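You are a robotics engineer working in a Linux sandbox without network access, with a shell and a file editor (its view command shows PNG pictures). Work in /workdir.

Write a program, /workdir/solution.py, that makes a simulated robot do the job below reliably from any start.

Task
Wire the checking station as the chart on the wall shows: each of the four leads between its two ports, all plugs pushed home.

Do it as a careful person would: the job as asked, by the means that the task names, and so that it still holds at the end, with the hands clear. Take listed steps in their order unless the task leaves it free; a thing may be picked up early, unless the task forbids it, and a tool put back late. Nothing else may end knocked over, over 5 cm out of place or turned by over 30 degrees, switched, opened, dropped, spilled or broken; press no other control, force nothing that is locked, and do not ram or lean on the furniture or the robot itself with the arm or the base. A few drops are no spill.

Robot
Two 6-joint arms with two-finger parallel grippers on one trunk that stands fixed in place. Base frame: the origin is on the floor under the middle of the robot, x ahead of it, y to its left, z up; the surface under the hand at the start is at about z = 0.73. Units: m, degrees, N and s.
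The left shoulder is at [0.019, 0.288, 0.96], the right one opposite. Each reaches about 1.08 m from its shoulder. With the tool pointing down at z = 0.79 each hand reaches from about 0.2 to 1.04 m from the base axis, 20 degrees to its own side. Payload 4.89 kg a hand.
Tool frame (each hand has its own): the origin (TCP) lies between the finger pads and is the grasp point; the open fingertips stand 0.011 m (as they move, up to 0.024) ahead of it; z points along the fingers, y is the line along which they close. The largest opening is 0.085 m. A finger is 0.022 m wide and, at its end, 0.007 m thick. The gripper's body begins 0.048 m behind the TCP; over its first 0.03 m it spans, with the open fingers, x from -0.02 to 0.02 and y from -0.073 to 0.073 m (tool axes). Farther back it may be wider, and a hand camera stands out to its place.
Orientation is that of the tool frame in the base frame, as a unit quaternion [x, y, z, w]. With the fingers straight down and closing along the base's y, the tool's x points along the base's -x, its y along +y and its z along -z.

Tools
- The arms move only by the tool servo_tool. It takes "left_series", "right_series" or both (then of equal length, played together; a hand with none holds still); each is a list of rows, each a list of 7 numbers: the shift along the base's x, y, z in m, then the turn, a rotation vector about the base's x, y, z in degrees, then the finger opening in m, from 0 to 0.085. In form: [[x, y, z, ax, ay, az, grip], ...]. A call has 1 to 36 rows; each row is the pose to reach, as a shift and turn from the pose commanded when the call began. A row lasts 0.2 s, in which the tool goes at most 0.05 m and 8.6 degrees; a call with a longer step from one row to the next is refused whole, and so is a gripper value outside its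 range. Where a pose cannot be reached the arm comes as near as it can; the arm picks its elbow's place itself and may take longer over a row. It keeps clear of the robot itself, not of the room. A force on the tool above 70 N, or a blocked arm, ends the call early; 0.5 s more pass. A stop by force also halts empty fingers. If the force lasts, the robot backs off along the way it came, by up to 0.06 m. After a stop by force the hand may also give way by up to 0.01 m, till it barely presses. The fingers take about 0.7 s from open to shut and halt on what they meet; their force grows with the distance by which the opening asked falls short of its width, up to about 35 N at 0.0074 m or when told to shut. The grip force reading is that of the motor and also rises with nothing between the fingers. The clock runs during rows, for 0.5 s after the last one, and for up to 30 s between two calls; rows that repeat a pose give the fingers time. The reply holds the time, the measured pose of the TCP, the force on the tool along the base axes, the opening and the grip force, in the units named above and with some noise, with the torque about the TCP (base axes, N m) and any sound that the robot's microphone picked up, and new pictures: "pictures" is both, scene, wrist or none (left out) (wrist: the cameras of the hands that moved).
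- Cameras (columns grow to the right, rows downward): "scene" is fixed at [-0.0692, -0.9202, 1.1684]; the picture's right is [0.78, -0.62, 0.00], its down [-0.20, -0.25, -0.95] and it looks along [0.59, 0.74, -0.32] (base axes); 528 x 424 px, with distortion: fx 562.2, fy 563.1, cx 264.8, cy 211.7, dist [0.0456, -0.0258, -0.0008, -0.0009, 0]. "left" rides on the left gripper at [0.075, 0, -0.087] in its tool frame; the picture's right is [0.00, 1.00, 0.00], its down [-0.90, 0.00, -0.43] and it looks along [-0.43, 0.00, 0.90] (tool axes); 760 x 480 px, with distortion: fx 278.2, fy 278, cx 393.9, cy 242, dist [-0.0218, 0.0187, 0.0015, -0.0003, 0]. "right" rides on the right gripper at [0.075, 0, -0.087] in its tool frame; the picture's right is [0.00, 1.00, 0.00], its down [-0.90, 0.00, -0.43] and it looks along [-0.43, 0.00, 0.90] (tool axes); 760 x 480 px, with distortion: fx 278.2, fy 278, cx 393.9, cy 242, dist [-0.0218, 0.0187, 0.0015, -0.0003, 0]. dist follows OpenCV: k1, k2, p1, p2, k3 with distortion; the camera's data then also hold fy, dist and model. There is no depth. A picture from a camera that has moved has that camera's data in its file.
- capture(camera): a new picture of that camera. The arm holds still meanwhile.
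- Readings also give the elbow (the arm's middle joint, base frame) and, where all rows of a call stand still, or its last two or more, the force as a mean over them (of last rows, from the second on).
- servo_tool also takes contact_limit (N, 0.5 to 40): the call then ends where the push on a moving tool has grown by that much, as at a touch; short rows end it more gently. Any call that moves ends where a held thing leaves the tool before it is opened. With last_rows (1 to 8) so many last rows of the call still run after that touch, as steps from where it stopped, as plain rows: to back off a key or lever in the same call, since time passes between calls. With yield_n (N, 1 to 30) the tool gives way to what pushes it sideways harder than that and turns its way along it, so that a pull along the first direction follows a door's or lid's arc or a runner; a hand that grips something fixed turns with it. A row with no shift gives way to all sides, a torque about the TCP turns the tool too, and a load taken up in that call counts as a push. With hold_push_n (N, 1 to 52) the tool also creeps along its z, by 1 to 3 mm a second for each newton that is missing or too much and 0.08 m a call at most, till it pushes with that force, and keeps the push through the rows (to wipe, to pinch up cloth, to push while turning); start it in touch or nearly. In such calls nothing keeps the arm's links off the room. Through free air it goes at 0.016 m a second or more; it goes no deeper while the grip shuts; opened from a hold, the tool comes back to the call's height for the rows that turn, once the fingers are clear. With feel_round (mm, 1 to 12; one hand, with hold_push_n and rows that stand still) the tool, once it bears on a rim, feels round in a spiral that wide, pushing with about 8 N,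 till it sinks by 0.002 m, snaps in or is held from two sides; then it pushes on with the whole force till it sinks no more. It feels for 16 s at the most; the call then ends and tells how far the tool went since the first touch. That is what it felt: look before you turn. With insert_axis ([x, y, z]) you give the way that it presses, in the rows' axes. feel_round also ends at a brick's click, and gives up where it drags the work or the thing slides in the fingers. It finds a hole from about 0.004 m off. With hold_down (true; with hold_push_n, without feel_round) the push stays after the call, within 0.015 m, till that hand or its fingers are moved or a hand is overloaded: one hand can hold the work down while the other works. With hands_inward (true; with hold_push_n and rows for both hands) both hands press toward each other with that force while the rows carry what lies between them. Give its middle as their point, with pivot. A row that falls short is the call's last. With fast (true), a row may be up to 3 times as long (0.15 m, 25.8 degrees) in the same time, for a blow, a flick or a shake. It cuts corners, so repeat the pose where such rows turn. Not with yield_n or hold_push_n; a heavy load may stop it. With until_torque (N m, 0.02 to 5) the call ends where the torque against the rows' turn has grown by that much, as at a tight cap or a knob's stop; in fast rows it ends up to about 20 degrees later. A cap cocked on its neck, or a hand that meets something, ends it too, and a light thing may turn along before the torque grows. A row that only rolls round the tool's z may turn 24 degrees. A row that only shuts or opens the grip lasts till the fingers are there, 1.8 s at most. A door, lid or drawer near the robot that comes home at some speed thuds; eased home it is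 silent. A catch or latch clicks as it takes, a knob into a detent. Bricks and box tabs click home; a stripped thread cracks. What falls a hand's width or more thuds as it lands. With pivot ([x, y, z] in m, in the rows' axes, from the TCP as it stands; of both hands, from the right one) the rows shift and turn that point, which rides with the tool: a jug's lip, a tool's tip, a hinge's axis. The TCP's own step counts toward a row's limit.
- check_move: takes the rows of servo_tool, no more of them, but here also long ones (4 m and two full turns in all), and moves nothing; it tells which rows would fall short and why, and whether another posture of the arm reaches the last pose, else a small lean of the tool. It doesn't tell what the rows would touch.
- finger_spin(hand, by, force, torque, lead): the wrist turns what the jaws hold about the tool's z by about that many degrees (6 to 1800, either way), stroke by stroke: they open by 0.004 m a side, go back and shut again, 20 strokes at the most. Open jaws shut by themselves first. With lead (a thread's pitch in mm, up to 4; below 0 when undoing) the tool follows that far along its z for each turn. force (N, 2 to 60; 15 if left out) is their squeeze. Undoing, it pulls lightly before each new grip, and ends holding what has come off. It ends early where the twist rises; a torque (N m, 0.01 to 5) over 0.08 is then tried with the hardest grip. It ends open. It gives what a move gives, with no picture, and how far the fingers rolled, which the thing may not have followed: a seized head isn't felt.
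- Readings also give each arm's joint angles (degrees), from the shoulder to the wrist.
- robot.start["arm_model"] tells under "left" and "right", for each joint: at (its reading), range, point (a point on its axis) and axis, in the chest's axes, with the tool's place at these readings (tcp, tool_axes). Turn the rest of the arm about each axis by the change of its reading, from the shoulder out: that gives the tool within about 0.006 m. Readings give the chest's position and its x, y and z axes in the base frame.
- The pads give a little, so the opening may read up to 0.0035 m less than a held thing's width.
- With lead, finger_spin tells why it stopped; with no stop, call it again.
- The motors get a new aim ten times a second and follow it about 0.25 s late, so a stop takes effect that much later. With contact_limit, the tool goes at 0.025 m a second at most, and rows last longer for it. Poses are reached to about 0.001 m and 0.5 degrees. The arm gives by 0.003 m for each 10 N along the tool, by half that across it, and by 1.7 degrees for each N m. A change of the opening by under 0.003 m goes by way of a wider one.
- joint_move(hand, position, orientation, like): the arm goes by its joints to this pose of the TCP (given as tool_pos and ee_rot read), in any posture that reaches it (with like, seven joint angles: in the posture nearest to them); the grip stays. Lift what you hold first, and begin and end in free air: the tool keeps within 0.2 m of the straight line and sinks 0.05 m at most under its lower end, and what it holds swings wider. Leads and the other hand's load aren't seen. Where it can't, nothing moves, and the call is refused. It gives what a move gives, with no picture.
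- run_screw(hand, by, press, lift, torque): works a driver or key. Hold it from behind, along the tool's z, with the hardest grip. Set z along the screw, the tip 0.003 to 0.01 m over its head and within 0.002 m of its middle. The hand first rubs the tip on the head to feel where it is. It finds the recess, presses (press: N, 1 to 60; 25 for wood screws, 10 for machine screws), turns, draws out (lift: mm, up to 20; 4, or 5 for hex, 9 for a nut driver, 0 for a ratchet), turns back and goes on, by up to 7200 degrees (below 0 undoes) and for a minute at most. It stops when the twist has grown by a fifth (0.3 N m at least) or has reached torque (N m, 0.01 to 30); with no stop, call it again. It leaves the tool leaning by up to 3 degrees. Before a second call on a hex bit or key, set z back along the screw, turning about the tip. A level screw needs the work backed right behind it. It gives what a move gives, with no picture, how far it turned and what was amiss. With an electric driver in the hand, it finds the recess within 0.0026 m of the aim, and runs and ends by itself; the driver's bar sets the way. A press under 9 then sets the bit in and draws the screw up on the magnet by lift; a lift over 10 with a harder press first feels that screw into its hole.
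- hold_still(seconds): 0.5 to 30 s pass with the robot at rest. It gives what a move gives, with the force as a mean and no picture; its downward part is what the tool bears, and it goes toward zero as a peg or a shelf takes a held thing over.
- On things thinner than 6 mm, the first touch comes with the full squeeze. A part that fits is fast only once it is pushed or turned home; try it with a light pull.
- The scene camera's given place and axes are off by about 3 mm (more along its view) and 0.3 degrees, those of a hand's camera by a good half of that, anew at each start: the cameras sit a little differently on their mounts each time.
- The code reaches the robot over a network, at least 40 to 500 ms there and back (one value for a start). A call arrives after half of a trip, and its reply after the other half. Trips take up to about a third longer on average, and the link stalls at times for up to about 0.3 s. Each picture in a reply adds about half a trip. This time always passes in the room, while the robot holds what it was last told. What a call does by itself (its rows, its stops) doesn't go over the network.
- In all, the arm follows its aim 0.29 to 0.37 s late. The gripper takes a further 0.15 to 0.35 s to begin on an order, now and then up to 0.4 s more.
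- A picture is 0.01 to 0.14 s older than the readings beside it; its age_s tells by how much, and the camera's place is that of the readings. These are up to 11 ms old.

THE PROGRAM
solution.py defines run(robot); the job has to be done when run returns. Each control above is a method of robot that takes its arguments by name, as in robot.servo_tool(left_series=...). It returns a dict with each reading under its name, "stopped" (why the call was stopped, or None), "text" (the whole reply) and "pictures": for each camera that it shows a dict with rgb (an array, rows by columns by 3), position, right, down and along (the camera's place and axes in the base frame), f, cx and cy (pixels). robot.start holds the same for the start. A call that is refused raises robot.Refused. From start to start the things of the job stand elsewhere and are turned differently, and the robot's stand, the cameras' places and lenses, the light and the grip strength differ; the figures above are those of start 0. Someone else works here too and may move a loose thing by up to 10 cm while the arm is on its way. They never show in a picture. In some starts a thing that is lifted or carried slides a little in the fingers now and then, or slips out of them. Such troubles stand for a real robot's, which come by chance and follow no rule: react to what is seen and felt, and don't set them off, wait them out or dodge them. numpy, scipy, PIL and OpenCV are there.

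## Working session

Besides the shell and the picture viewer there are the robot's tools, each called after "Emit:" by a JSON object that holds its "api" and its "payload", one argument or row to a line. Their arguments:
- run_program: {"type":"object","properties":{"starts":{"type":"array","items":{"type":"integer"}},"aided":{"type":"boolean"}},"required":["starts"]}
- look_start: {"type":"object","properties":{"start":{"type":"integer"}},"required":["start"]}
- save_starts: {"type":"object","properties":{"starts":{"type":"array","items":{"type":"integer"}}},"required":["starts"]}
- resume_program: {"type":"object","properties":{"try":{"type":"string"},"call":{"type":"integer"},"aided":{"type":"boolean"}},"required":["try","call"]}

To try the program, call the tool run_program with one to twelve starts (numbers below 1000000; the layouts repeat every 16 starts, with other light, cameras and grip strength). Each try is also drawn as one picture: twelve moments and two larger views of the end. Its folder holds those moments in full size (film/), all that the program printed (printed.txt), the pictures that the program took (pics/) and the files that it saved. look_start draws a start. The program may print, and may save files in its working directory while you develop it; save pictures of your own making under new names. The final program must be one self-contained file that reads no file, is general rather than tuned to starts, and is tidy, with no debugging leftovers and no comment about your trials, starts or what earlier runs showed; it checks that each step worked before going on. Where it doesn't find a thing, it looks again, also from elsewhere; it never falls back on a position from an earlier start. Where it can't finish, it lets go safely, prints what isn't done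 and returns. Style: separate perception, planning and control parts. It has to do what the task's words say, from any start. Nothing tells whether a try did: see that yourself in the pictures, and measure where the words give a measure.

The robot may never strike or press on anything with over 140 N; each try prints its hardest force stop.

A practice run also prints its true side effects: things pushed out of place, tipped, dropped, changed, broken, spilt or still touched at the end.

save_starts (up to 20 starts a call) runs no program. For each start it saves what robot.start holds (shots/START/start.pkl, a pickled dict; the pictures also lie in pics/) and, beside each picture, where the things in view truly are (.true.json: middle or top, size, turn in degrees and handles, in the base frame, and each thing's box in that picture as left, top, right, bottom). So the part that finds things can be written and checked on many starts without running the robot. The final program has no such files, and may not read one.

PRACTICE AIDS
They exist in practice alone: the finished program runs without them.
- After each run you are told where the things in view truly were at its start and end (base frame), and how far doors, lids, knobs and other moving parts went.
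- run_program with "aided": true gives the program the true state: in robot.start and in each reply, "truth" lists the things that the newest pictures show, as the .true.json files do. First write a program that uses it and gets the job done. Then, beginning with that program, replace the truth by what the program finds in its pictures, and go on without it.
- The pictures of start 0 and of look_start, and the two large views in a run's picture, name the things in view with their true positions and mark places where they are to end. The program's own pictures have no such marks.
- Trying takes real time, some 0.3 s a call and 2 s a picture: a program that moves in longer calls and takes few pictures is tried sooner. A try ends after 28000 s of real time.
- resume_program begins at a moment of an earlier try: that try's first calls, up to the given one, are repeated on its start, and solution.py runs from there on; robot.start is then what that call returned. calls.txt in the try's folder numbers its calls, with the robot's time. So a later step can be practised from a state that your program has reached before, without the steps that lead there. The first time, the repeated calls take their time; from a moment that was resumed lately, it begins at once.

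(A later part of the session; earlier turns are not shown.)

```bash
cd /workdir; cat src/a_model.py; cat src/c_planning.py | head -330
```

```text
"""Wire the checking station: plug each of the four leads into the two ports that the chart names.

Lengths are in metres and angles in degrees. Unless said otherwise, places are given in the station's
frame: its origin lies on the bench under the count button's port, x points into the devices' fronts,
y along the row to the left and z up. A pose is an array (x, y, z, yaw, lean, roll).
"""
import re
from collections import namedtuple
from enum import IntEnum
from functools import lru_cache, reduce
from itertools import permutations, product

import cv2
import numpy as np
from scipy import ndimage
from scipy.optimize import least_squares
from scipy.spatial import cKDTree
from scipy.spatial.transform import Rotation

# ======================================================================================================
# The equipment
# ======================================================================================================

HANDS = ("left", "right")

# The chart on the wall: each lead with its two ports, the left one first.
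CHART = {
    "red": ("light panel POWER", "power unit LIGHT"),
    "blue": ("power unit VACUUM", "thread vacuum POWER"),
    "white": ("power unit COUNTER", "piece counter POWER"),
    "black": ("piece counter BUTTON", "count button OUT"),
}
LEAD_OF = {port: lead for lead, ports in CHART.items() for port in ports}

# Where along the row each port is looked for; its place is then measured.
PORT_ALONG = {
    "count button OUT": 0.0, "piece counter BUTTON": 0.102, "piece counter POWER": 0.158,
    "thread vacuum POWER": 0.270, "power unit COUNTER": 0.381, "power unit VACUUM": 0.435,
    "power unit LIGHT": 0.489, "light panel POWER": 0.590,
}
PORT_HEIGHT = 0.042
BUTTON_CAP = np.array([0.036, 0.0, 0.085])

# Boxes (x0, x1, y0, y1, z0, z1) round the devices.
DEVICES = np.array([
    [0.0, 0.072, -0.037, 0.037, 0.0, 0.071],    # count button
    [0.016, 0.056, -0.02, 0.02, 0.0, 0.094],    # its cap
    [0.0, 0.082, 0.071, 0.188, 0.0, 0.121],     # piece counter
    [0.0, 0.102, 0.219, 0.317, 0.0, 0.071],     # thread vacuum
    [0.007, 0.095, 0.224, 0.312, 0.0, 0.175],   # its drum
    [0.008, 0.066, 0.254, 0.282, 0.0, 0.218],   # its nozzle
    [0.0, 0.092, 0.349, 0.517, 0.0, 0.072],     # power unit
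    [0.0, 0.122, 0.549, 0.707, 0.0, 0.073],     # light panel
])
WALL = np.array([0.228, 1.0, -2.0, 2.0, -1.0, 2.0])
BENCH = (-0.297, 0.17, -0.28, 0.94)             # x0, x1, y0, y1

# A plug: its body's width and height, its pin's length, and half the width and height of its hole.
PlugKind = namedtuple("PlugKind", "width height pin hole")
KIND = {
    "red": PlugKind(0.013, 0.013, 0.0095, (0.0033, 0.0033)),
    "blue": PlugKind(0.013, 0.013, 0.0095, (0.0033, 0.0033)),
    "white": PlugKind(0.017, 0.011, 0.009, (0.0067, 0.003)),
    "black": PlugKind(0.013, 0.013, 0.014, (0.0023, 0.0023)),
}
HALF_BODY = 0.013      # from the middle of a plug's body to either end of it
SLEEVE_END = 0.025     # from that middle back to where the cable leaves the sleeve
BODY_END = 0.027       # from the plate to the outer end of a body that is home
CABLE_LENGTH = 0.335

# The hand's camera in the tool frame, and the angle between its view and the fingers.
CAMERA_PLACE = np.array([0.075, 0.0, -0.087])
CAMERA_PITCH = 25.5
TOOL_DOWN = np.diag([-1.0, 1.0, -1.0])

# In the robot's base frame: where an idle hand waits, and a box round the trunk.
PARKED = {"left": np.array([0.38, 0.66, 1.08]), "right": np.array([0.38, -0.66, 1.08])}
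TRUNK = np.array([[-1.0, 0.09, -0.3, 0.3, 0.0, 1.0]])


def on_edge(plug_pose):
    """Whether a plug stands on its narrow edge, as the flat white one may after a fall."""
    return bool(plug_pose[5] == 90.0)


def section(lead, plug_pose):
    """The width and height of a plug's body as it lies."""
    width, height = KIND[lead].width, KIND[lead].height
    return (height, width) if on_edge(plug_pose) else (width, height)


def other_hand(hand):
    return HANDS[1 - HANDS.index(hand)]


def heading(yaw):
    """The level unit vector at this yaw."""
    angle = np.radians(yaw)
    return np.stack([np.cos(angle), np.sin(angle), np.zeros_like(angle)], axis=-1)


def yaw_of(vector):
    return np.degrees(np.arctan2(vector[..., 1], vector[..., 0]))


def wrapped(angle):
    return (angle + 180.0) % 360.0 - 180.0


def attitude(pose):
    """Axes of a thing that is yawed, rolled about its heading and leant so that its nose rises."""
    pose = np.asarray(pose, float)
    angles = np.stack([pose[..., 3], pose[..., 5], -pose[..., 4]], axis=-1)
    return Rotation.from_euler("ZXY", angles, degrees=True).as_matrix()


def pose_from(position, axes):
    yaw, roll, dip = Rotation.from_matrix(axes).as_euler("ZXY", degrees=True)
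    return np.array([*position, yaw, -dip, roll])


def tool_axes(pose):
    """With all angles zero the fingers point down and the camera is on the robot's side of them."""
    return attitude(pose) @ TOOL_DOWN


def shifted(pose, by):
    return np.concatenate([pose[:3] + by, pose[3:]])


class Frame:
    """An upright frame within the robot's base frame."""

    def __init__(self, origin=(0.0, 0.0, 0.0), yaw=0.0):
        self.origin = np.array(origin, float)
        self.axes = Rotation.from_euler("z", yaw, degrees=True).as_matrix()

    def local(self, points):
        return (np.asarray(points, float) - self.origin) @ self.axes

    def base(self, points):
        return np.asarray(points, float) @ self.axes.T + self.origin


# ======================================================================================================
# Planning
# ======================================================================================================

LEAN = 25.0            # a hand that holds a plug leans back by this much, to clear the tall devices
FINGER_REACH = 0.024   # how far the nearly shut fingers reach past the TCP
FINGER_HALF = 0.011    # half a finger's width
GRIP_AHEAD = 0.0115    # how far ahead of the TCP the middle of a gripped plug's body lies
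TRAVEL_HEIGHT = 0.088  # a TCP this high carries fingers and plug over the seated plugs and their cables
HIGH = 0.295           # a TCP this high is over everything on the bench
CARRYING_HEIGHTS = (0.0, 0.13)                      # the heights that a hand may rise to on its way, with a plug
TRAVEL_HEIGHTS = (*CARRYING_HEIGHTS, 0.2, HIGH)     # and without one
NARROW = 0.02          # the fingers' opening on the way and round a cable
TOW_LIFT = np.array([0.0, 0.0, 0.015])
NOWHERE = np.zeros((0, 2))
POSE_WEIGHTS = np.array([1, 1, 1, 0.002, 0.002, 0.002])     # to sum up how two poses differ

# A lead that hangs from the hand is laid out along this arc: the TCP's distance from the free plug, and its height.
LAYING_ARC = ((0.063, 0.44), (0.07, 0.365), (0.16, 0.32), (0.24, 0.245))

# Ways to pinch a cable, the surest first: the fingers' yaw against the cable, their lean and their opening.
PINCH_STYLES = ((0, 0, NARROW), (0, 12, NARROW), (35, 0, 0.032), (-35, 0, 0.032), (35, 12, 0.032), (-35, 12, 0.032),
                (0, LEAN, NARROW), (35, LEAN, 0.032), (-35, LEAN, 0.032))


def tip_depth(lean):
    """How far the lowest corner of the leaning fingers is below the TCP."""
    return FINGER_REACH * np.cos(np.radians(lean)) + FINGER_HALF * np.sin(np.radians(lean))


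GRIP_HEIGHT = tip_depth(LEAN) + 0.0015


def at_height(pose, height):
    return np.array([pose[0], pose[1], height, *pose[3:]])


def moved_to(pose, spot, turn):
    return np.array([*spot, pose[2], pose[3] + turn, *pose[4:]])


def turned_near(pose, other):
    """The pose with whole turns added to its yaw so that it is nearest to the other's."""
    return np.array([*pose[:3], other[3] + wrapped(pose[3] - other[3]), *pose[4:]])


def grasp_pose(plug_pose):
    x, y, _ = plug_pose[:3] - heading(plug_pose[3]) * GRIP_AHEAD
    return np.array([x, y, GRIP_HEIGHT, wrapped(plug_pose[3]), LEAN, 0.0])


def home_pose(port):
    """The pose of a plug that is home in the port at this place."""
    return np.array([port[0] - HALF_BODY, port[1], port[2], 0.0, 0.0, 0.0])


def plugging_pose(port, lead, gap, grip_height=GRIP_HEIGHT):
    """The hand's pose that puts this far before the port the body of a plug that it gripped at this height."""
    return np.array([*(port + [-HALF_BODY - gap - GRIP_AHEAD, 0.0, grip_height - KIND[lead].height / 2]), 0, LEAN, 0])


def levelling(pose, droop):
    """The plugging pose changed to suit a plug that was gripped as it lay with its nose down by this angle."""
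    middle = np.array([GRIP_AHEAD, 0.0, PORT_HEIGHT - pose[2]])
    raised = np.array([0.0, 0.0, 0.7 * HALF_BODY * np.sin(np.radians(abs(droop)))])
    return shifted(pose + [0, 0, 0, 0, droop, 0], middle - attitude([0, 0, 0, 0, droop, 0]) @ (middle + raised))


def viewing_pose(target, distance, bearing, elevation, roll=0.0):
    """The hand's pose that points its camera at the target."""
    sight = attitude([0, 0, 0, bearing, -elevation, 0])
    axes = sight @ attitude([0, 0, 0, 0, 0, roll]) @ attitude([0, 0, 0, 0, 90 - CAMERA_PITCH, 0])
    return pose_from(target - sight[:, 0] * distance - axes @ TOOL_DOWN @ CAMERA_PLACE, axes)


def lookout_pose(along, out=-0.085):
    """A pose from which the camera sees the bench from its edge to the devices."""
    return np.array([out, along, HIGH, 0.0, -7.0, 0.0])


def checking_pose(along):
    """A pose from which the camera looks straight down on the seated plugs, the fingers away from the devices."""
    pose = np.array([-BODY_END, along, 0.225, 140.0, -15.0, 0.0])
    return shifted(pose, -tool_axes(pose) @ CAMERA_PLACE)


def between(waypoints, shift=0.02, turn=7.0):
    """Poses along straight legs through the waypoints, the first one left out."""
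    poses = []
    for start, end in zip(waypoints, waypoints[1:]):
        leg = end - start
        count = int(np.ceil(max(np.linalg.norm(leg[:3]) / shift, np.abs(leg[3:]).sum() / turn, 1)))
        poses += [start + leg * k / count for k in range(1, count + 1)]
    return np.array(poses)


@lru_cache
def hand_shape(opening):
    """Points on the outside of the hand and its camera in the tool frame."""
    half = opening / 2
    z, half_x, half_y = np.array([
        (-0.09, 0.02, 0.064), (-0.065, 0.02, 0.066), (-0.048, 0.02, half + 0.045), (-0.024, 0.018, half + 0.033),
        (-0.01, 0.012, half + 0.016), (0.01, FINGER_HALF, half + 0.014), (FINGER_REACH, FINGER_HALF, half + 0.007),
    ]).T
    rim = [(x, y) for x in (-1, 1) for y in np.linspace(-1, 1, 9)] + [(0, -1), (0, 1)]
    points = [(x * np.interp(level, z, half_x), y * np.interp(level, z, half_y), level)
              for level in np.linspace(z[0], z[-1], 16) for x, y in rim]
    points += [(0.04 * np.cos(angle), 0.04 * np.sin(angle), level)
               for level in np.linspace(-0.2, -0.088, 7) for angle in np.linspace(0, 2 * np.pi, 16, endpoint=False)]
    for x0, x1 in ((-0.06, -0.04), (0.062, 0.096)):     # the block on one side, the camera on the other
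        points += [(x, y, level) for x in (x0, x1) for y in (-0.018, 0, 0.018) for level in (-0.115, -0.097, -0.079)]
    return np.array(points)


def distance_to(boxes, points):
    nearest = np.inf
    for box in boxes:
        outside = points - np.clip(points, box[0::2], box[1::2])
        nearest = np.minimum(nearest, np.einsum("...i,...i", outside, outside))
    return np.sqrt(nearest)


def distance_to_rod(start, end, points):
    rod = end - start
    part = np.clip(((points - start) * rod).sum(axis=-1) / (rod * rod).sum(axis=-1), 0.0, 1.0)
    return np.linalg.norm(points - start - part[..., None] * rod, axis=-1)


class Arm:
    """One arm's kinematics in a frame, from the robot's own model of it."""

    def __init__(self, hand, reading, frame):
        model, self.frame = reading["arm_model"][hand], frame
        chest = np.array(reading["chest axes"], float) @ frame.axes
        origin = frame.local(reading["chest position"])
        joints = [k for k, axis in enumerate(model["axis"]) if any(axis)]
        self.axes = np.array(model["axis"], float)[joints] @ chest
        self.axes /= np.linalg.norm(self.axes, axis=1, keepdims=True)
        self.points = np.array(model["point"], float)[joints] @ chest + origin
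        self.rest = np.radians(np.array(model["at"], float)[joints])
        self.limits = np.radians(np.array(model["range"], float)[joints])
        self.tcp = np.array(model["tcp"], float) @ chest + origin
        self.tool = (np.array(model["tool_axes"], float) @ chest).T
        self.parked = np.array([*frame.local(PARKED[hand]), 0.0, 0.0, 0.0])
        self.parked_corners = self.corners(self.solve(self.parked[None])[0])[0]
        self.barred = []        # poses that the robot's own check found out of reach

    def chain(self, angles):
        """For rows of joint angles: the TCP, the tool's axes, and each joint's point and axis."""
        turn, shift = np.tile(np.eye(3), (len(angles), 1, 1)), np.zeros((len(angles), 3))
        points, axes = [], []
        for k in range(len(self.axes)):
            axes.append(turn @ self.axes[k])
            points.append(turn @ self.points[k] + shift)
            joint = Rotation.from_rotvec(axes[-1] * (angles[:, k:k + 1] - self.rest[k])).as_matrix()
            turn = joint @ turn
            shift = np.einsum("nij,nj->ni", joint, shift - points[-1]) + points[-1]
        return turn @ self.tcp + shift, turn @ self.tool, np.stack(points, axis=1), np.stack(axes, axis=1)

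    def solve(self, poses):
        """Joint angles for the poses in the arm's present kind of posture, and which poses they reach."""
        goal = tool_axes(poses)
        angles = np.tile(self.rest, (len(poses), 1))
        angles[:, -1] += np.radians(poses[:, 3]) * np.sign(self.axes[-1, 2])
        for _ in range(25):
            tcp, tool, points, axes = self.chain(angles)
            error = np.hstack([poses[:, :3] - tcp,
                               0.3 * Rotation.from_matrix(goal @ tool.transpose(0, 2, 1)).as_rotvec()])
            miss = np.linalg.norm(error, axis=1)
            if miss.max() < 3e-4:
                break
            jacobian = np.concatenate([np.cross(axes, tcp[:, None] - points), 0.3 * axes], axis=2)
            normal = jacobian @ jacobian.transpose(0, 2, 1) + 2e-4 * np.eye(6)
            step = np.linalg.solve(normal, jacobian @ error[..., None])[..., 0]
            angles += step / np.maximum(np.abs(step).max(axis=1, keepdims=True) / 0.35, 1.0)
        spare = np.radians([3, 3, 2, 3, 3, 4])
        within = (angles > self.limits[:, 0] + spare) & (angles < self.limits[:, 1] - spare)
        bent = (angles[:, 2] > np.radians(18)) & (np.abs(np.sin(angles[:, 4])) > 0.25)
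        return angles, (miss < 1e-3) & within.all(axis=1) & bent

    def corners(self, angles):
        """Where the line through the links bends: base, both ends of the upper arm, elbow, three wrist joints."""
        tcp, tool, points, axes = self.chain(angles)
        base, shoulder, elbow, first, second, _ = np.moveaxis(points, 1, 0)
        top = elbow + axes[:, 2] * ((shoulder - elbow) * axes[:, 2]).sum(axis=1, keepdims=True)
        return np.stack([base, shoulder, top, elbow, first, second, tcp - 0.242 * tool[:, :, 2]], axis=1)

    def leeway(self, poses, other):
        """The room to spare toward the robot itself and its parked other arm; below 0 where a pose is ruled out."""
        angles, reached = self.solve(poses)
        for pose in self.barred:
            reached &= np.abs(poses - pose) @ POSE_WEIGHTS > 0.06
        base, shoulder, top, elbow, first, second, third = np.moveaxis(self.corners(angles)[:, :, None], 1, 0)
        hand = poses[:, None, :3] + [[0, 0, -0.03], [0, 0, -0.09], CAMERA_PLACE] @ tool_axes(poses).transpose(0, 2, 1)
        forearm = first + (elbow - first) * np.array([0.15, 0.3, 0.5, 0.75, 1.0])[:, None]
        balls = np.hstack([hand, first, second, third, (first + second) / 2, (second + third) / 2, forearm])
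        radii = np.array([0.04, 0.05, 0.025, 0.062, 0.062, 0.062, 0.045, 0.045, 0.05, 0.05, 0.05, 0.05, 0.06])
        room = np.minimum(distance_to(np.vstack([DEVICES, WALL]), balls), balls[..., 2] - 0.05) - radii
        own = np.minimum(distance_to_rod(shoulder, top, balls), distance_to_rod(base, base - [0, 0, 0.3], balls))
        trunk = distance_to(TRUNK, self.frame.base(balls))
        idle = np.min([distance_to_rod(*other.parked_corners[k:k + 2], balls) for k in range(6)], axis=0)
        spare = np.hstack([(np.minimum(own - 0.088, trunk) - radii)[:, :8], idle - 0.09 - radii]).min(axis=1)
        return np.where(reached & (room[:, 3:].min(axis=1) > 0.006), spare, -1.0)


class Workspace:
    """What stands on the bench, and the ways by which the hands get round it."""

    def __init__(self, arms, ports):
        self.arms, self.ports = arms, ports
        self.seated = set()     # ports that hold their plugs

    def free_ports(self, lead):
        return [port for port in CHART[lead] if port not in self.seated]

    def fixtures(self):
        """Boxes round the devices and the seated plugs."""
        plugs = []
        for port in self.seated:
            y, z = self.ports[port][1:]
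            half = KIND[LEAD_OF[port]].width / 2
            plugs.append([-HALF_BODY - SLEEVE_END, 0.0, y - half, y + half, z - 0.0065, z + 0.0065])
        return np.vstack([DEVICES, *plugs])

    def hand_clearance(self, poses, opening):
        """For each pose, the hand's distance from the fixtures and the wall (0 where it is in the bench)."""
        points = poses[:, None, :3] + hand_shape(round(opening, 3)) @ tool_axes(poses).transpose(0, 2, 1)
        clearance = distance_to(np.vstack([self.fixtures(), WALL]), points).min(axis=1)
        return np.where(points[..., 2].min(axis=1) < -0.002, 0.0, clearance)

    def leeway(self, hand, poses):
        return self.arms[hand].leeway(poses, self.arms[other_hand(hand)])

    def reaches(self, hand, poses):
        """Which poses the arm reaches with its links clear of everything."""
        return self.leeway(hand, poses) > 0.0

    def passable(self, hand, waypoints, opening, margin=0.004):
        poses = between(waypoints)
        return self.hand_clearance(poses, opening).min() >= margin and self.reaches(hand, poses).all()

    def can_push(self, hand, pose, distance, opening):
        """Whether the hand can just push from this pose toward the devices."""
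        ends = np.array([pose, shifted(pose, [distance, 0.0, 0.0])])
        return self.hand_clearance(ends, opening).min() > 0.002 and self.leeway(hand, ends).min() > -0.008

    def route(self, hand, start, goal, opening, heights=TRAVEL_HEIGHTS):
        """Waypoints from the start to the goal that touch nothing, the lowest and most direct; else None."""
        if not self.reaches(hand, goal[None])[0]:
            return None
        margin = np.clip(0.9 * self.hand_clearance(np.array([start, goal]), opening).min(), 0.001, 0.012)
        for height in heights:
            up, over = at_height(start, max(start[2], height)), at_height(goal, max(goal[2], height))
            middle = (up + over) / 2
            for vias in ([], *([np.array([x, *middle[1:]])] for x in (-0.11, -0.06, -0.16)),
                         *([np.array([x, *up[1:]]), np.array([x, *over[1:]])] for x in (-0.11, -0.16)),
                         [np.array([*middle[:4], 0.0, 0.0])]):
                waypoints = [start, up, *vias, over, goal]
                waypoints = [b for a, b in zip(waypoints, waypoints[1:]) if np.abs(b - a).max() > 1e-9] or [goal]
                if self.passable(hand, [start, *waypoints], opening, margin):
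                    return waypoints
        return None

    def way_down(self, hand, pose):
        """A way to just over the bench before the devices, on which a hanging lead is drawn out along the row."""
        start = np.array([min(pose[0], -0.11), *pose[1:]])
        spans, heights = np.array([*LAYING_ARC, (0.33, 0.14), (0.36, 0.05)])[::-1].T
        spans -= np.interp(pose[2], heights, spans)
        for side in sorted((-1, 1), key=lambda side: -side * heading(pose[3])[1]):
            way = [start] + [np.array([start[0], start[1] + side * span, height, *start[3:]])
                             for span, height in zip(spans[::-1], heights[::-1]) if span > 0]
            if pose[2] > 0.15 and BENCH[2] + 0.1 < way[-1][1] < BENCH[3] - 0.1 and self.passable(hand, way, NARROW):
                return way
        return [start]

    def way_to_tip(self, hand, pose, along, side):
        """A way to roll the hand far over, if possible to this side, and down to the bench, then back up; else None."""
        for roll, x, yaw, aside in product(side * np.array([60, 50, -60, -50]), (-0.11, -0.08, -0.15),
                                           (0, 30, -30, 60, -60), (0.0, 0.06, -0.06)):
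            low = np.array([x, along + aside, 0.04, yaw, LEAN, roll])
            back = shifted(low, -0.035 * tool_axes(low)[:, 2])
            way = [at_height(low, 0.11), low, back, np.array([*back[:2], 0.11, yaw, LEAN, 0.0])]
            if self.reaches(hand, low[None])[0] and self.passable(hand, [pose, *way], NARROW):
                return way
        return None

    def hands_for(self, along):
        """Both hands, first the one on whose side this place along the row lies."""
        return sorted(HANDS, key=lambda hand: abs(self.arms[hand].points[0, 1] - along))

    def carrier(self, grasp, way, port, opening):
        """The hand that can take a plug from this grasp along a way (which may be empty) to the port; else None."""
        lead, place = LEAD_OF[port], self.ports[port]
        front, home = plugging_pose(place, lead, KIND[lead].pin + 0.012), plugging_pose(place, lead, 0.0)
        there = np.array([grasp, at_height(grasp, TRAVEL_HEIGHT), *way])
        for hand in self.hands_for((grasp[1] + place[1]) / 2):
            if (self.reaches(hand, np.vstack([there, front, home])).all() and self.passable(hand, there, opening)
                    and self.route(hand, there[-1], at_height(front, TRAVEL_HEIGHT), opening, CARRYING_HEIGHTS)):
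                return hand
        return None


class Layout:
    """The leads as a survey found them."""

    def __init__(self, loose, seated):
        self.loose, self.seated = loose, seated
        self.courses = {lead: NOWHERE for lead in CHART}    # points along each lead, its plugs included
        for plug in loose + seated:
            self.courses[plug.lead] = np.vstack([self.courses[plug.lead], spine(plug.pose), plug.cable])
        self.crossings = {(plug.lead, other) for plug in loose for other in plug.map.leads_over(plug)
                          if distance_from(self.courses[other], plug.cable).min() < 0.02}

    def loose_of(self, lead):
        return [plug for plug in self.loose if plug.lead == lead]

    def partner(self, plug):
        """The loose plug at the other end of this plug's cable, or None."""
        return next((other for other in self.loose_of(plug.lead) if other is not plug), None)

    def anchor(self, lead):
        """Where the lead's cable leaves a plug that is in its port, or None."""
        return next((plug.pose[:2] - [SLEEVE_END, 0.0] for plug in self.seated if plug.lead == lead), None)

    def over(self, lead):
        """The leads that pass over this one."""
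        return [upper for lower, upper in self.crossings if lower == lead]
```

```bash
cd /workdir; tail -n +331 src/c_planning.py
```

```text
    def besides(self, lead):
        """Points along all the other leads."""
        return np.vstack([course for other, course in self.courses.items() if other != lead])

    def is_apart(self, lead, points):
        """Whether the other leads keep off these points, by more where they may hang in the air."""
        return all(distance_from(course, points).min() > (0.013 if self.anchor(other) is None else 0.025)
                   for other, course in self.courses.items() if other != lead)


def spine(plug_pose, back=SLEEVE_END, ahead=0.02):
    """Points along the axis of a plug, or of each of several."""
    plug_pose = plug_pose[..., None, :]
    return plug_pose[..., :2] + np.linspace(-back, ahead, 12)[:, None] * heading(plug_pose[..., 3])[..., :2]


def distance_from(obstacle, points):
    """Each point's distance from the nearest point of the obstacle, up to 0.1."""
    return np.minimum(cKDTree(obstacle).query(points, distance_upper_bound=0.1)[0], 0.1)


def nearness(obstacle, shapes, touching, clear):
    """For each shape, given by its points: 1 if it is touching the obstacle, down to 0 if it is clear of it."""
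    return 1.0 - ramp(distance_from(obstacle, shapes).min(axis=-1), touching, clear)


def trailed(plug_pose, length, goals):
    """Where a plug comes to lie when its cable, held this far from it, is drawn to each goal; how far it goes."""
    poses = np.broadcast_to(plug_pose, (len(goals), 6)).copy()
    sleeve = poses[:, :2] - heading(poses[:, 3])[:, :2] * SLEEVE_END
    lines = sleeve - goals
    drawn = np.maximum(np.linalg.norm(lines, axis=1) - 0.95 * length, 0.0)
    askew = np.radians(wrapped(poses[:, 3] - yaw_of(lines)))
    yaws = yaw_of(lines) + np.degrees(2 * np.arctan(np.tan(askew / 2) * np.exp(-drawn / 0.035)))
    poses[:, :2] = sleeve + (heading(yaws) * SLEEVE_END - heading(yaw_of(lines)) * drawn[:, None])[:, :2]
    poses[:, 3] = wrapped(yaws)
    return poses, drawn


def loop_between(left, right):
    """Points all over the place that a lead takes up once it is plugged in at these places along the row."""
    depth = HALF_BODY + SLEEVE_END + 0.87 * np.sqrt(CABLE_LENGTH ** 2 - (left - right) ** 2) / 2
    out, across = np.mgrid[0:1:30j, -1:1:31j]
    points = np.stack([-out * depth, (left + right + across * (left - right)) / 2], axis=-1)
    return points[out ** 3 + across ** 2 <= 1]


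def laying(port, yaw):
    """Where the free plug comes to lie when a hanging lead is laid out at this yaw toward a port; the hand's way."""
    spot = np.array([-0.11, port[1], 0.0]) - heading(yaw) * 0.275
    way = [np.array([*(spot + heading(yaw) * far)[:2], height, yaw, LEAN, 0.0]) for far, height in LAYING_ARC]
    way.append(np.array([-0.08, port[1], 0.12, yaw / 2, LEAN, 0.0]))
    return np.array([*spot, wrapped(yaw + 180.0), 0.0, 0.0]), way


Landing = namedtuple("Landing", "port pose way awkwardness")
Pick = namedtuple("Pick", "hand plug grasp way port opening")
Pinch = namedtuple("Pinch", "length toward_plug poses opening doubt")
TowOption = namedtuple("TowOption", "pinch goal turn effort pose course")
Tow = namedtuple("Tow", "hand lead pinch goal opening")


class Planner:
    """Chooses the next step: a plug to take to a port, or a cable to draw so that its plug can be taken.

    A lead that is dragged or pushed about catches on the others and curls. So it is lifted clear by its first
    plug and laid out afresh toward the port, with its second plug on a free spot from which that is taken next.
    """

    def __init__(self, space):
        self.space = space
        self.layout = None
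        self.landings = {lead: self.landings_for(lead) for lead in CHART}
        self.missed = []        # where plugs lie that could not be gripped, carried or plugged in
        self.towed = []         # the tows that were tried
        self.tipped = 0         # how often a plug was taken to be tipped over
        self.fussy = True       # whether the fingers must have bare bench to come down on

    # ---- taking a plug to a port ---------------------------------------------------------------------

    def awkwardness(self, poses):
        """For each pose of a plug, how much devices, the bench's edge and reach hinder taking it (0 is best)."""
        grasps = np.array([grasp_pose(pose) for pose in poses])
        leeway = np.max([self.space.leeway(hand, grasps) for hand in HANDS], axis=0)
        tips = poses[:, :3] + heading(poses[:, 3]) * 0.03
        return (1.0 - ramp(self.space.hand_clearance(grasps, 0.025), 0.002, 0.02)
                + 0.5 - 0.5 * ramp(distance_to(DEVICES, tips), 0.0, 0.04)
                + 2.0 * ramp(BENCH[0] - poses[:, 0], -0.085, -0.01) + 1.5 - 1.5 * ramp(leeway, 0.0, 0.035))

    def landings_for(self, lead):
        """The ways to lay a lead out toward either port, with its free plug on the side of the other port."""
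        ways = [(port, *laying(self.space.ports[port], side * yaw))
                for port, side in zip(CHART[lead], (1, -1)) for yaw in np.arange(55.0, 101.0, 5.0)]
        costs = self.awkwardness(np.array([pose for _, pose, _ in ways]))
        return [Landing(*way, cost + 0.002 * abs(abs(way[1][3]) - 105.0)) for way, cost in zip(ways, costs)]

    def landing_costs(self, lead, obstacle):
        poses = np.array([landing.pose for landing in self.landings[lead]])
        return (nearness(obstacle, spine(poses), 0.015, 0.06) + 0.15 * nearness(obstacle, spine(poses, 0.25), 0.0, 0.03)
                + [landing.awkwardness for landing in self.landings[lead]])

    def is_bare(self, bench, layer, place, yaw, along, across):
        """Whether a layer of the map shows nothing in two strips on both sides of a place on the bench."""
        a, b = np.meshgrid(np.arange(along[0], along[1], 0.0015), np.arange(across[0], across[1], 0.0015))
        worst = 0.0
        for side in (-1, 1):
            spots = place[:2] + a[..., None] * heading(yaw)[:2] + side * b[..., None] * heading(yaw + 90)[:2]
            worst = max(worst, np.sort(bench.read(layer, spots).ravel())[-12:].mean())
        return worst < 0.58 or not self.fussy

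    def has_room(self, plug, play):
        """Whether the hand clears the fixtures as it comes down on the plug with this play on either side."""
        grasp = grasp_pose(plug.pose)
        descent = np.array([grasp, at_height(grasp, 0.05), at_height(grasp, TRAVEL_HEIGHT)])
        return self.space.hand_clearance(descent, section(plug.lead, plug.pose)[0] + 2 * play).min() > 0.004

    def opening_for(self, plug):
        """The widest opening at which the fingers come down beside the plug on nothing; else None."""
        if self.fussy and not self.layout.is_apart(plug.lead, spine(plug.pose, 0.014, 0.004)):
            return None
        outline = np.zeros(plug.map.seen.shape, np.uint8)
        for points in plug_outline(plug.lead, plug.pose)[1:]:
            plug.map.fill(outline, points)
        own = ndimage.distance_transform_edt(outline == 0) * plug.map.cell < 0.0045
        layer = np.where(own, plug.map.others(plug.lead) * (outline > 0), plug.map.occupied)
        for play in (0.006, 0.004):
            half = section(plug.lead, plug.pose)[0] / 2 + play
            if self.has_room(plug, play) and self.is_bare(plug.map, layer, plug.pose, plug.pose[3], (-0.018, 0.01),
                                                          (0.0, half + 0.009)):
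                return 2 * half
        return None

    def misses(self, plug):
        return sum(np.linalg.norm(old[:2] - plug.pose[:2]) < 0.012 for old in self.missed)

    def is_promising(self, plug):
        """Whether a plug was really seen, lies on the bench and has not been missed time and again."""
        misses = max(self.misses(plug), self.tipped // 2 if on_edge(plug.pose) else 0)
        return plug.quality > 0 and plug.pose[0] > BENCH[0] and misses < (2 if self.fussy else 4)

    def first_ways(self, plug, grasp):
        """The best ways to lift a lead clear and lay it out toward a port, as (cost, way, port).

        A lead that lies on top is peeled off the bench. Any other is drawn out from under, and a loose lead
        that comes along with it may drop near where it is lifted.
        """
        lead, partner, covers = plug.lead, self.layout.partner(plug), self.layout.over(plug.lead)
        top, landings = at_height(grasp, LAYING_ARC[0][1]), self.landings[lead]
        if partner:
            top[:2] += (partner.pose - plug.pose)[:2] * (-0.3 if covers else 0.75)
        top[:2] = np.clip(top[:2], [-0.2, BENCH[2] + 0.1], [-0.12, BENCH[3] - 0.1])
        costs = self.landing_costs(lead, self.layout.besides(lead)) + 0.001 * abs(grasp[3])
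        if any(map(self.layout.loose_of, covers)):
            costs += [0.8 * ramp(-abs(landing.pose[1] - top[1]), -0.3, -0.15) for landing in landings]
        return [(costs[k], [top, *landings[k].way], landings[k].port) for k in np.argsort(costs)[:6]]

    def second_ways(self, plug, grasp):
        """The way to the lead's last port. A plug that is turned toward it the wrong way round curls the cable."""
        port = self.space.free_ports(plug.lead)[0]
        return [(0.01 * abs(grasp[3] - (90.0 if port == CHART[plug.lead][0] else -90.0)), [], port)]

    def pick(self, lead):
        """The best way to take one of the lead's plugs to a port; else None."""
        ways = self.first_ways if len(self.space.free_ports(lead)) == 2 else self.second_ways
        options = []
        for plug in self.layout.loose_of(lead):
            opening = self.is_promising(plug) and self.opening_for(plug)
            if opening:
                crowded = nearness(self.layout.besides(lead), spine(plug.pose), 0.01, 0.05)
                doubt = self.misses(plug) + on_edge(plug.pose) + 0.3 * (self.awkwardness(plug.pose[None])[0] + crowded)
                grasps = grasp_pose(plug.pose) + np.outer([-1, 0, 1], [0, 0, 0, 360, 0, 0])
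                options += [(doubt + cost, Pick(None, plug, grasp, way, port, opening))
                            for grasp in grasps[np.abs(grasps[:, 3]) < 270] for cost, way, port in ways(plug, grasp)]
        for _, pick in sorted(options, key=lambda option: option[0]):
            hand = self.space.carrier(pick.grasp, pick.way, pick.port, pick.opening)
            if hand:
                return pick._replace(hand=hand)
        return None

    # ---- drawing a cable along the bench -------------------------------------------------------------

    def pinches(self, plug, longest):
        """Up to ten places on a plug's cable, no farther from it than this, where the fingers can pinch it."""
        cable, bench, others = plug.cable, plug.map, plug.map.others(plug.lead)
        found = []
        for k in range(4, min(len(cable) - 4, int(longest / TRACE_STEP)), 2):
            yaw = yaw_of(cable[k - 3] - cable[k + 3])
            bend = wrapped(yaw_of(cable[k + 3] - cable[k]) - yaw_of(cable[k] - cable[k - 3]))
            if (abs(bend) > 35 or (self.fussy and not self.layout.is_apart(plug.lead, cable[k - 1:k + 2]))
                    or not self.is_bare(bench, bench.occupied, cable[k], yaw, (-0.014, 0.014), (0.008, 0.02))
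                    or not self.is_bare(bench, others, cable[k], yaw, (-0.014, 0.014), (0.0, 0.008))):
                continue
            for rank, (askew, lean, opening) in enumerate(PINCH_STYLES):
                poses = np.array([[*cable[k], tip_depth(lean) + 0.0008, hand_yaw, lean, 0.0] for hand_yaw in
                                  sorted(wrapped(yaw + askew + np.array([0.0, 180.0])), key=abs)])
                poses = poses[self.space.hand_clearance(poses, opening) > 0.0045]
                if len(poses) and any(self.space.reaches(hand, poses).any() for hand in HANDS):
                    found.append(Pinch(k * TRACE_STEP, yaw, poses, opening, 0.06 * rank))
                    break
        return [found[k] for k in np.unique(np.linspace(0, len(found) - 1, min(len(found), 10)).astype(int))]

    def within_reach(self, pinch, goals, turns):
        """For each goal, whether an arm reaches both it and the pinch."""
        reached = np.zeros(len(goals), bool)
        for hand, start in product(HANDS, pinch.poses):
            if self.space.reaches(hand, start[None])[0]:
                reached |= self.space.reaches(hand, np.array([moved_to(start, *end) for end in zip(goals, turns)]))
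        return reached

    def tow_options(self, plug):
        """The tows that move a plug, keep a free lead off the bench's edge and do not draw a plugged one taut."""
        anchor, partner = self.layout.anchor(plug.lead), self.layout.partner(plug)
        ways = heading(np.arange(0.0, 360.0, 22.5))[:, :2]
        shifts = np.vstack([ways * distance for distance in (0.04, 0.06, 0.08, 0.1, 0.13, 0.16, 0.2)])
        corner = [BENCH[0] + (0.08 if anchor is None else 0.02), BENCH[2] + 0.08]
        options = []
        for pinch in self.pinches(plug, CABLE_LENGTH - (0.0 if anchor is None else 0.14)):
            goals, rest = pinch.poses[0, :2] + shifts, CABLE_LENGTH - pinch.length
            poses, drawn = trailed(plug.pose, pinch.length, goals)
            turns = wrapped(yaw_of(poses[:, :2] - goals) - pinch.toward_plug) * (1 - ramp(pinch.length, 0.05, 0.11))
            efforts = pinch.doubt + 1.5 * pinch.length + 2.2 * np.linalg.norm(shifts, axis=1) + 0.003 * np.abs(turns)
            for end in filter(None, (plug, partner)):      # an end that the cable is pushed at goes astray
                before = np.linalg.norm(pinch.poses[0, :2] - end.pose[:2])
                efforts += 6.0 * np.maximum(before - np.linalg.norm(goals - end.pose[:2], axis=1) - 0.01, 0.0)
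            allowed = (drawn > 0.025) & ((goals > corner) & (goals < [-0.06, BENCH[3] - 0.08])).all(axis=1)
            if anchor is not None:      # a cable that is left too slack springs back
                slack = rest - np.linalg.norm(goals - anchor, axis=1)
                efforts += 4.0 * np.maximum(slack - 0.065, 0.0)
                allowed &= slack > 0.04
            for old in self.towed:
                efforts += 0.5 * (np.linalg.norm(goals - old.goal[:2], axis=1) < 0.03)
            for k in np.flatnonzero(allowed & self.within_reach(pinch, goals, turns)):
                course = np.linspace(goals[k], poses[k, :2], 24)
                options.append(TowOption(pinch, goals[k], turns[k], efforts[k], poses[k], course))
        return options

    def tow(self, lead):
        """How to draw one of the lead's plugs by its cable till it lies handy; else None."""
        options = [option for plug in self.layout.loose_of(lead) for option in self.tow_options(plug)]
        if not options:
            return None
        others, poses = self.layout.besides(lead), np.array([option.pose for option in options])
        costs = (self.awkwardness(poses) + nearness(others, spine(poses), 0.012, 0.04)
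                 + 0.3 * nearness(others, np.array([option.course for option in options]), 0.0, 0.025)
                 + [option.effort for option in options])
        return next(filter(None, (self.feasible_tow(lead, options[k]) for k in np.argsort(costs)[:60])), None)

    def feasible_tow(self, lead, option):
        """The hand and the poses that carry out an option; else None."""
        for hand in self.space.hands_for(option.goal[1]):
            for start in option.pinch.poses:
                end = moved_to(start, option.goal, option.turn)
                waypoints = [at_height(start, TRAVEL_HEIGHT), start, shifted(start, TOW_LIFT), shifted(end, TOW_LIFT),
                             end, at_height(end, TRAVEL_HEIGHT)]
                if self.space.passable(hand, waypoints, option.pinch.opening):
                    return Tow(hand, lead, start, end, option.pinch.opening)
        return None

    # ---- the order of the work -----------------------------------------------------------------------

    def trouble(self, lead, cornered, later):
        """How hard a lead would be to wire while the later ones still lie about and all the rest are wired."""
        layout, course = self.layout, self.layout.courses[lead][:, None]
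        lying = np.vstack([NOWHERE, *(layout.courses[other] for other in later)])
        loops = np.vstack([NOWHERE, *(loop_between(*(self.space.ports[port][1] for port in CHART[other]))
                                      for other in CHART if other != lead and other not in later)])
        bodies = spine(np.array([plug.pose for plug in layout.loose_of(lead)]), 0.014, 0.004)
        blocked = min(1.0, *(cornered + nearness(lying, bodies, 0.014, 0.022) + nearness(loops, bodies, 0.02, 0.04)))
        covered, crowded = nearness(loops, course, 0.0, 0.03).mean(), nearness(lying, course, 0.01, 0.05).mean()
        buried = len(set(layout.over(lead)) & set(later))
        return (blocked * (1.0 + 2.0 * covered + crowded) + 0.3 * covered + 0.6 * buried
                + self.landing_costs(lead, np.vstack([lying, loops])).min())

    def order(self):
        """The leads that are begun, then the others in the order that promises the least trouble."""
        leads = [lead for lead in CHART if self.layout.loose_of(lead)]
        begun = [lead for lead in leads if self.layout.anchor(lead) is not None]
        cornered = {lead: np.array([not (self.is_promising(plug) and self.has_room(plug, 0.004))
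                                    for plug in self.layout.loose_of(lead)]) for lead in leads}
        trouble = lru_cache(lambda lead, later: self.trouble(lead, cornered[lead], later))
        return begun + list(min(permutations(lead for lead in leads if lead not in begun), key=lambda order: sum(
            trouble(lead, frozenset(order[k + 1:])) for k, lead in enumerate(order))))

    def next_step(self, layout):
        """A Pick or a Tow, or None. Only if nothing else helps, the fingers may come down close to other things."""
        self.layout, self.fussy = layout, True
        leads = self.order()
        for last_resort in (False, True):
            for lead in leads:
                self.fussy = not last_resort and sum(old.lead == lead for old in self.towed) < 3
                step = self.pick(lead) or self.tow(lead)
                if step:
                    return step
        return None
```

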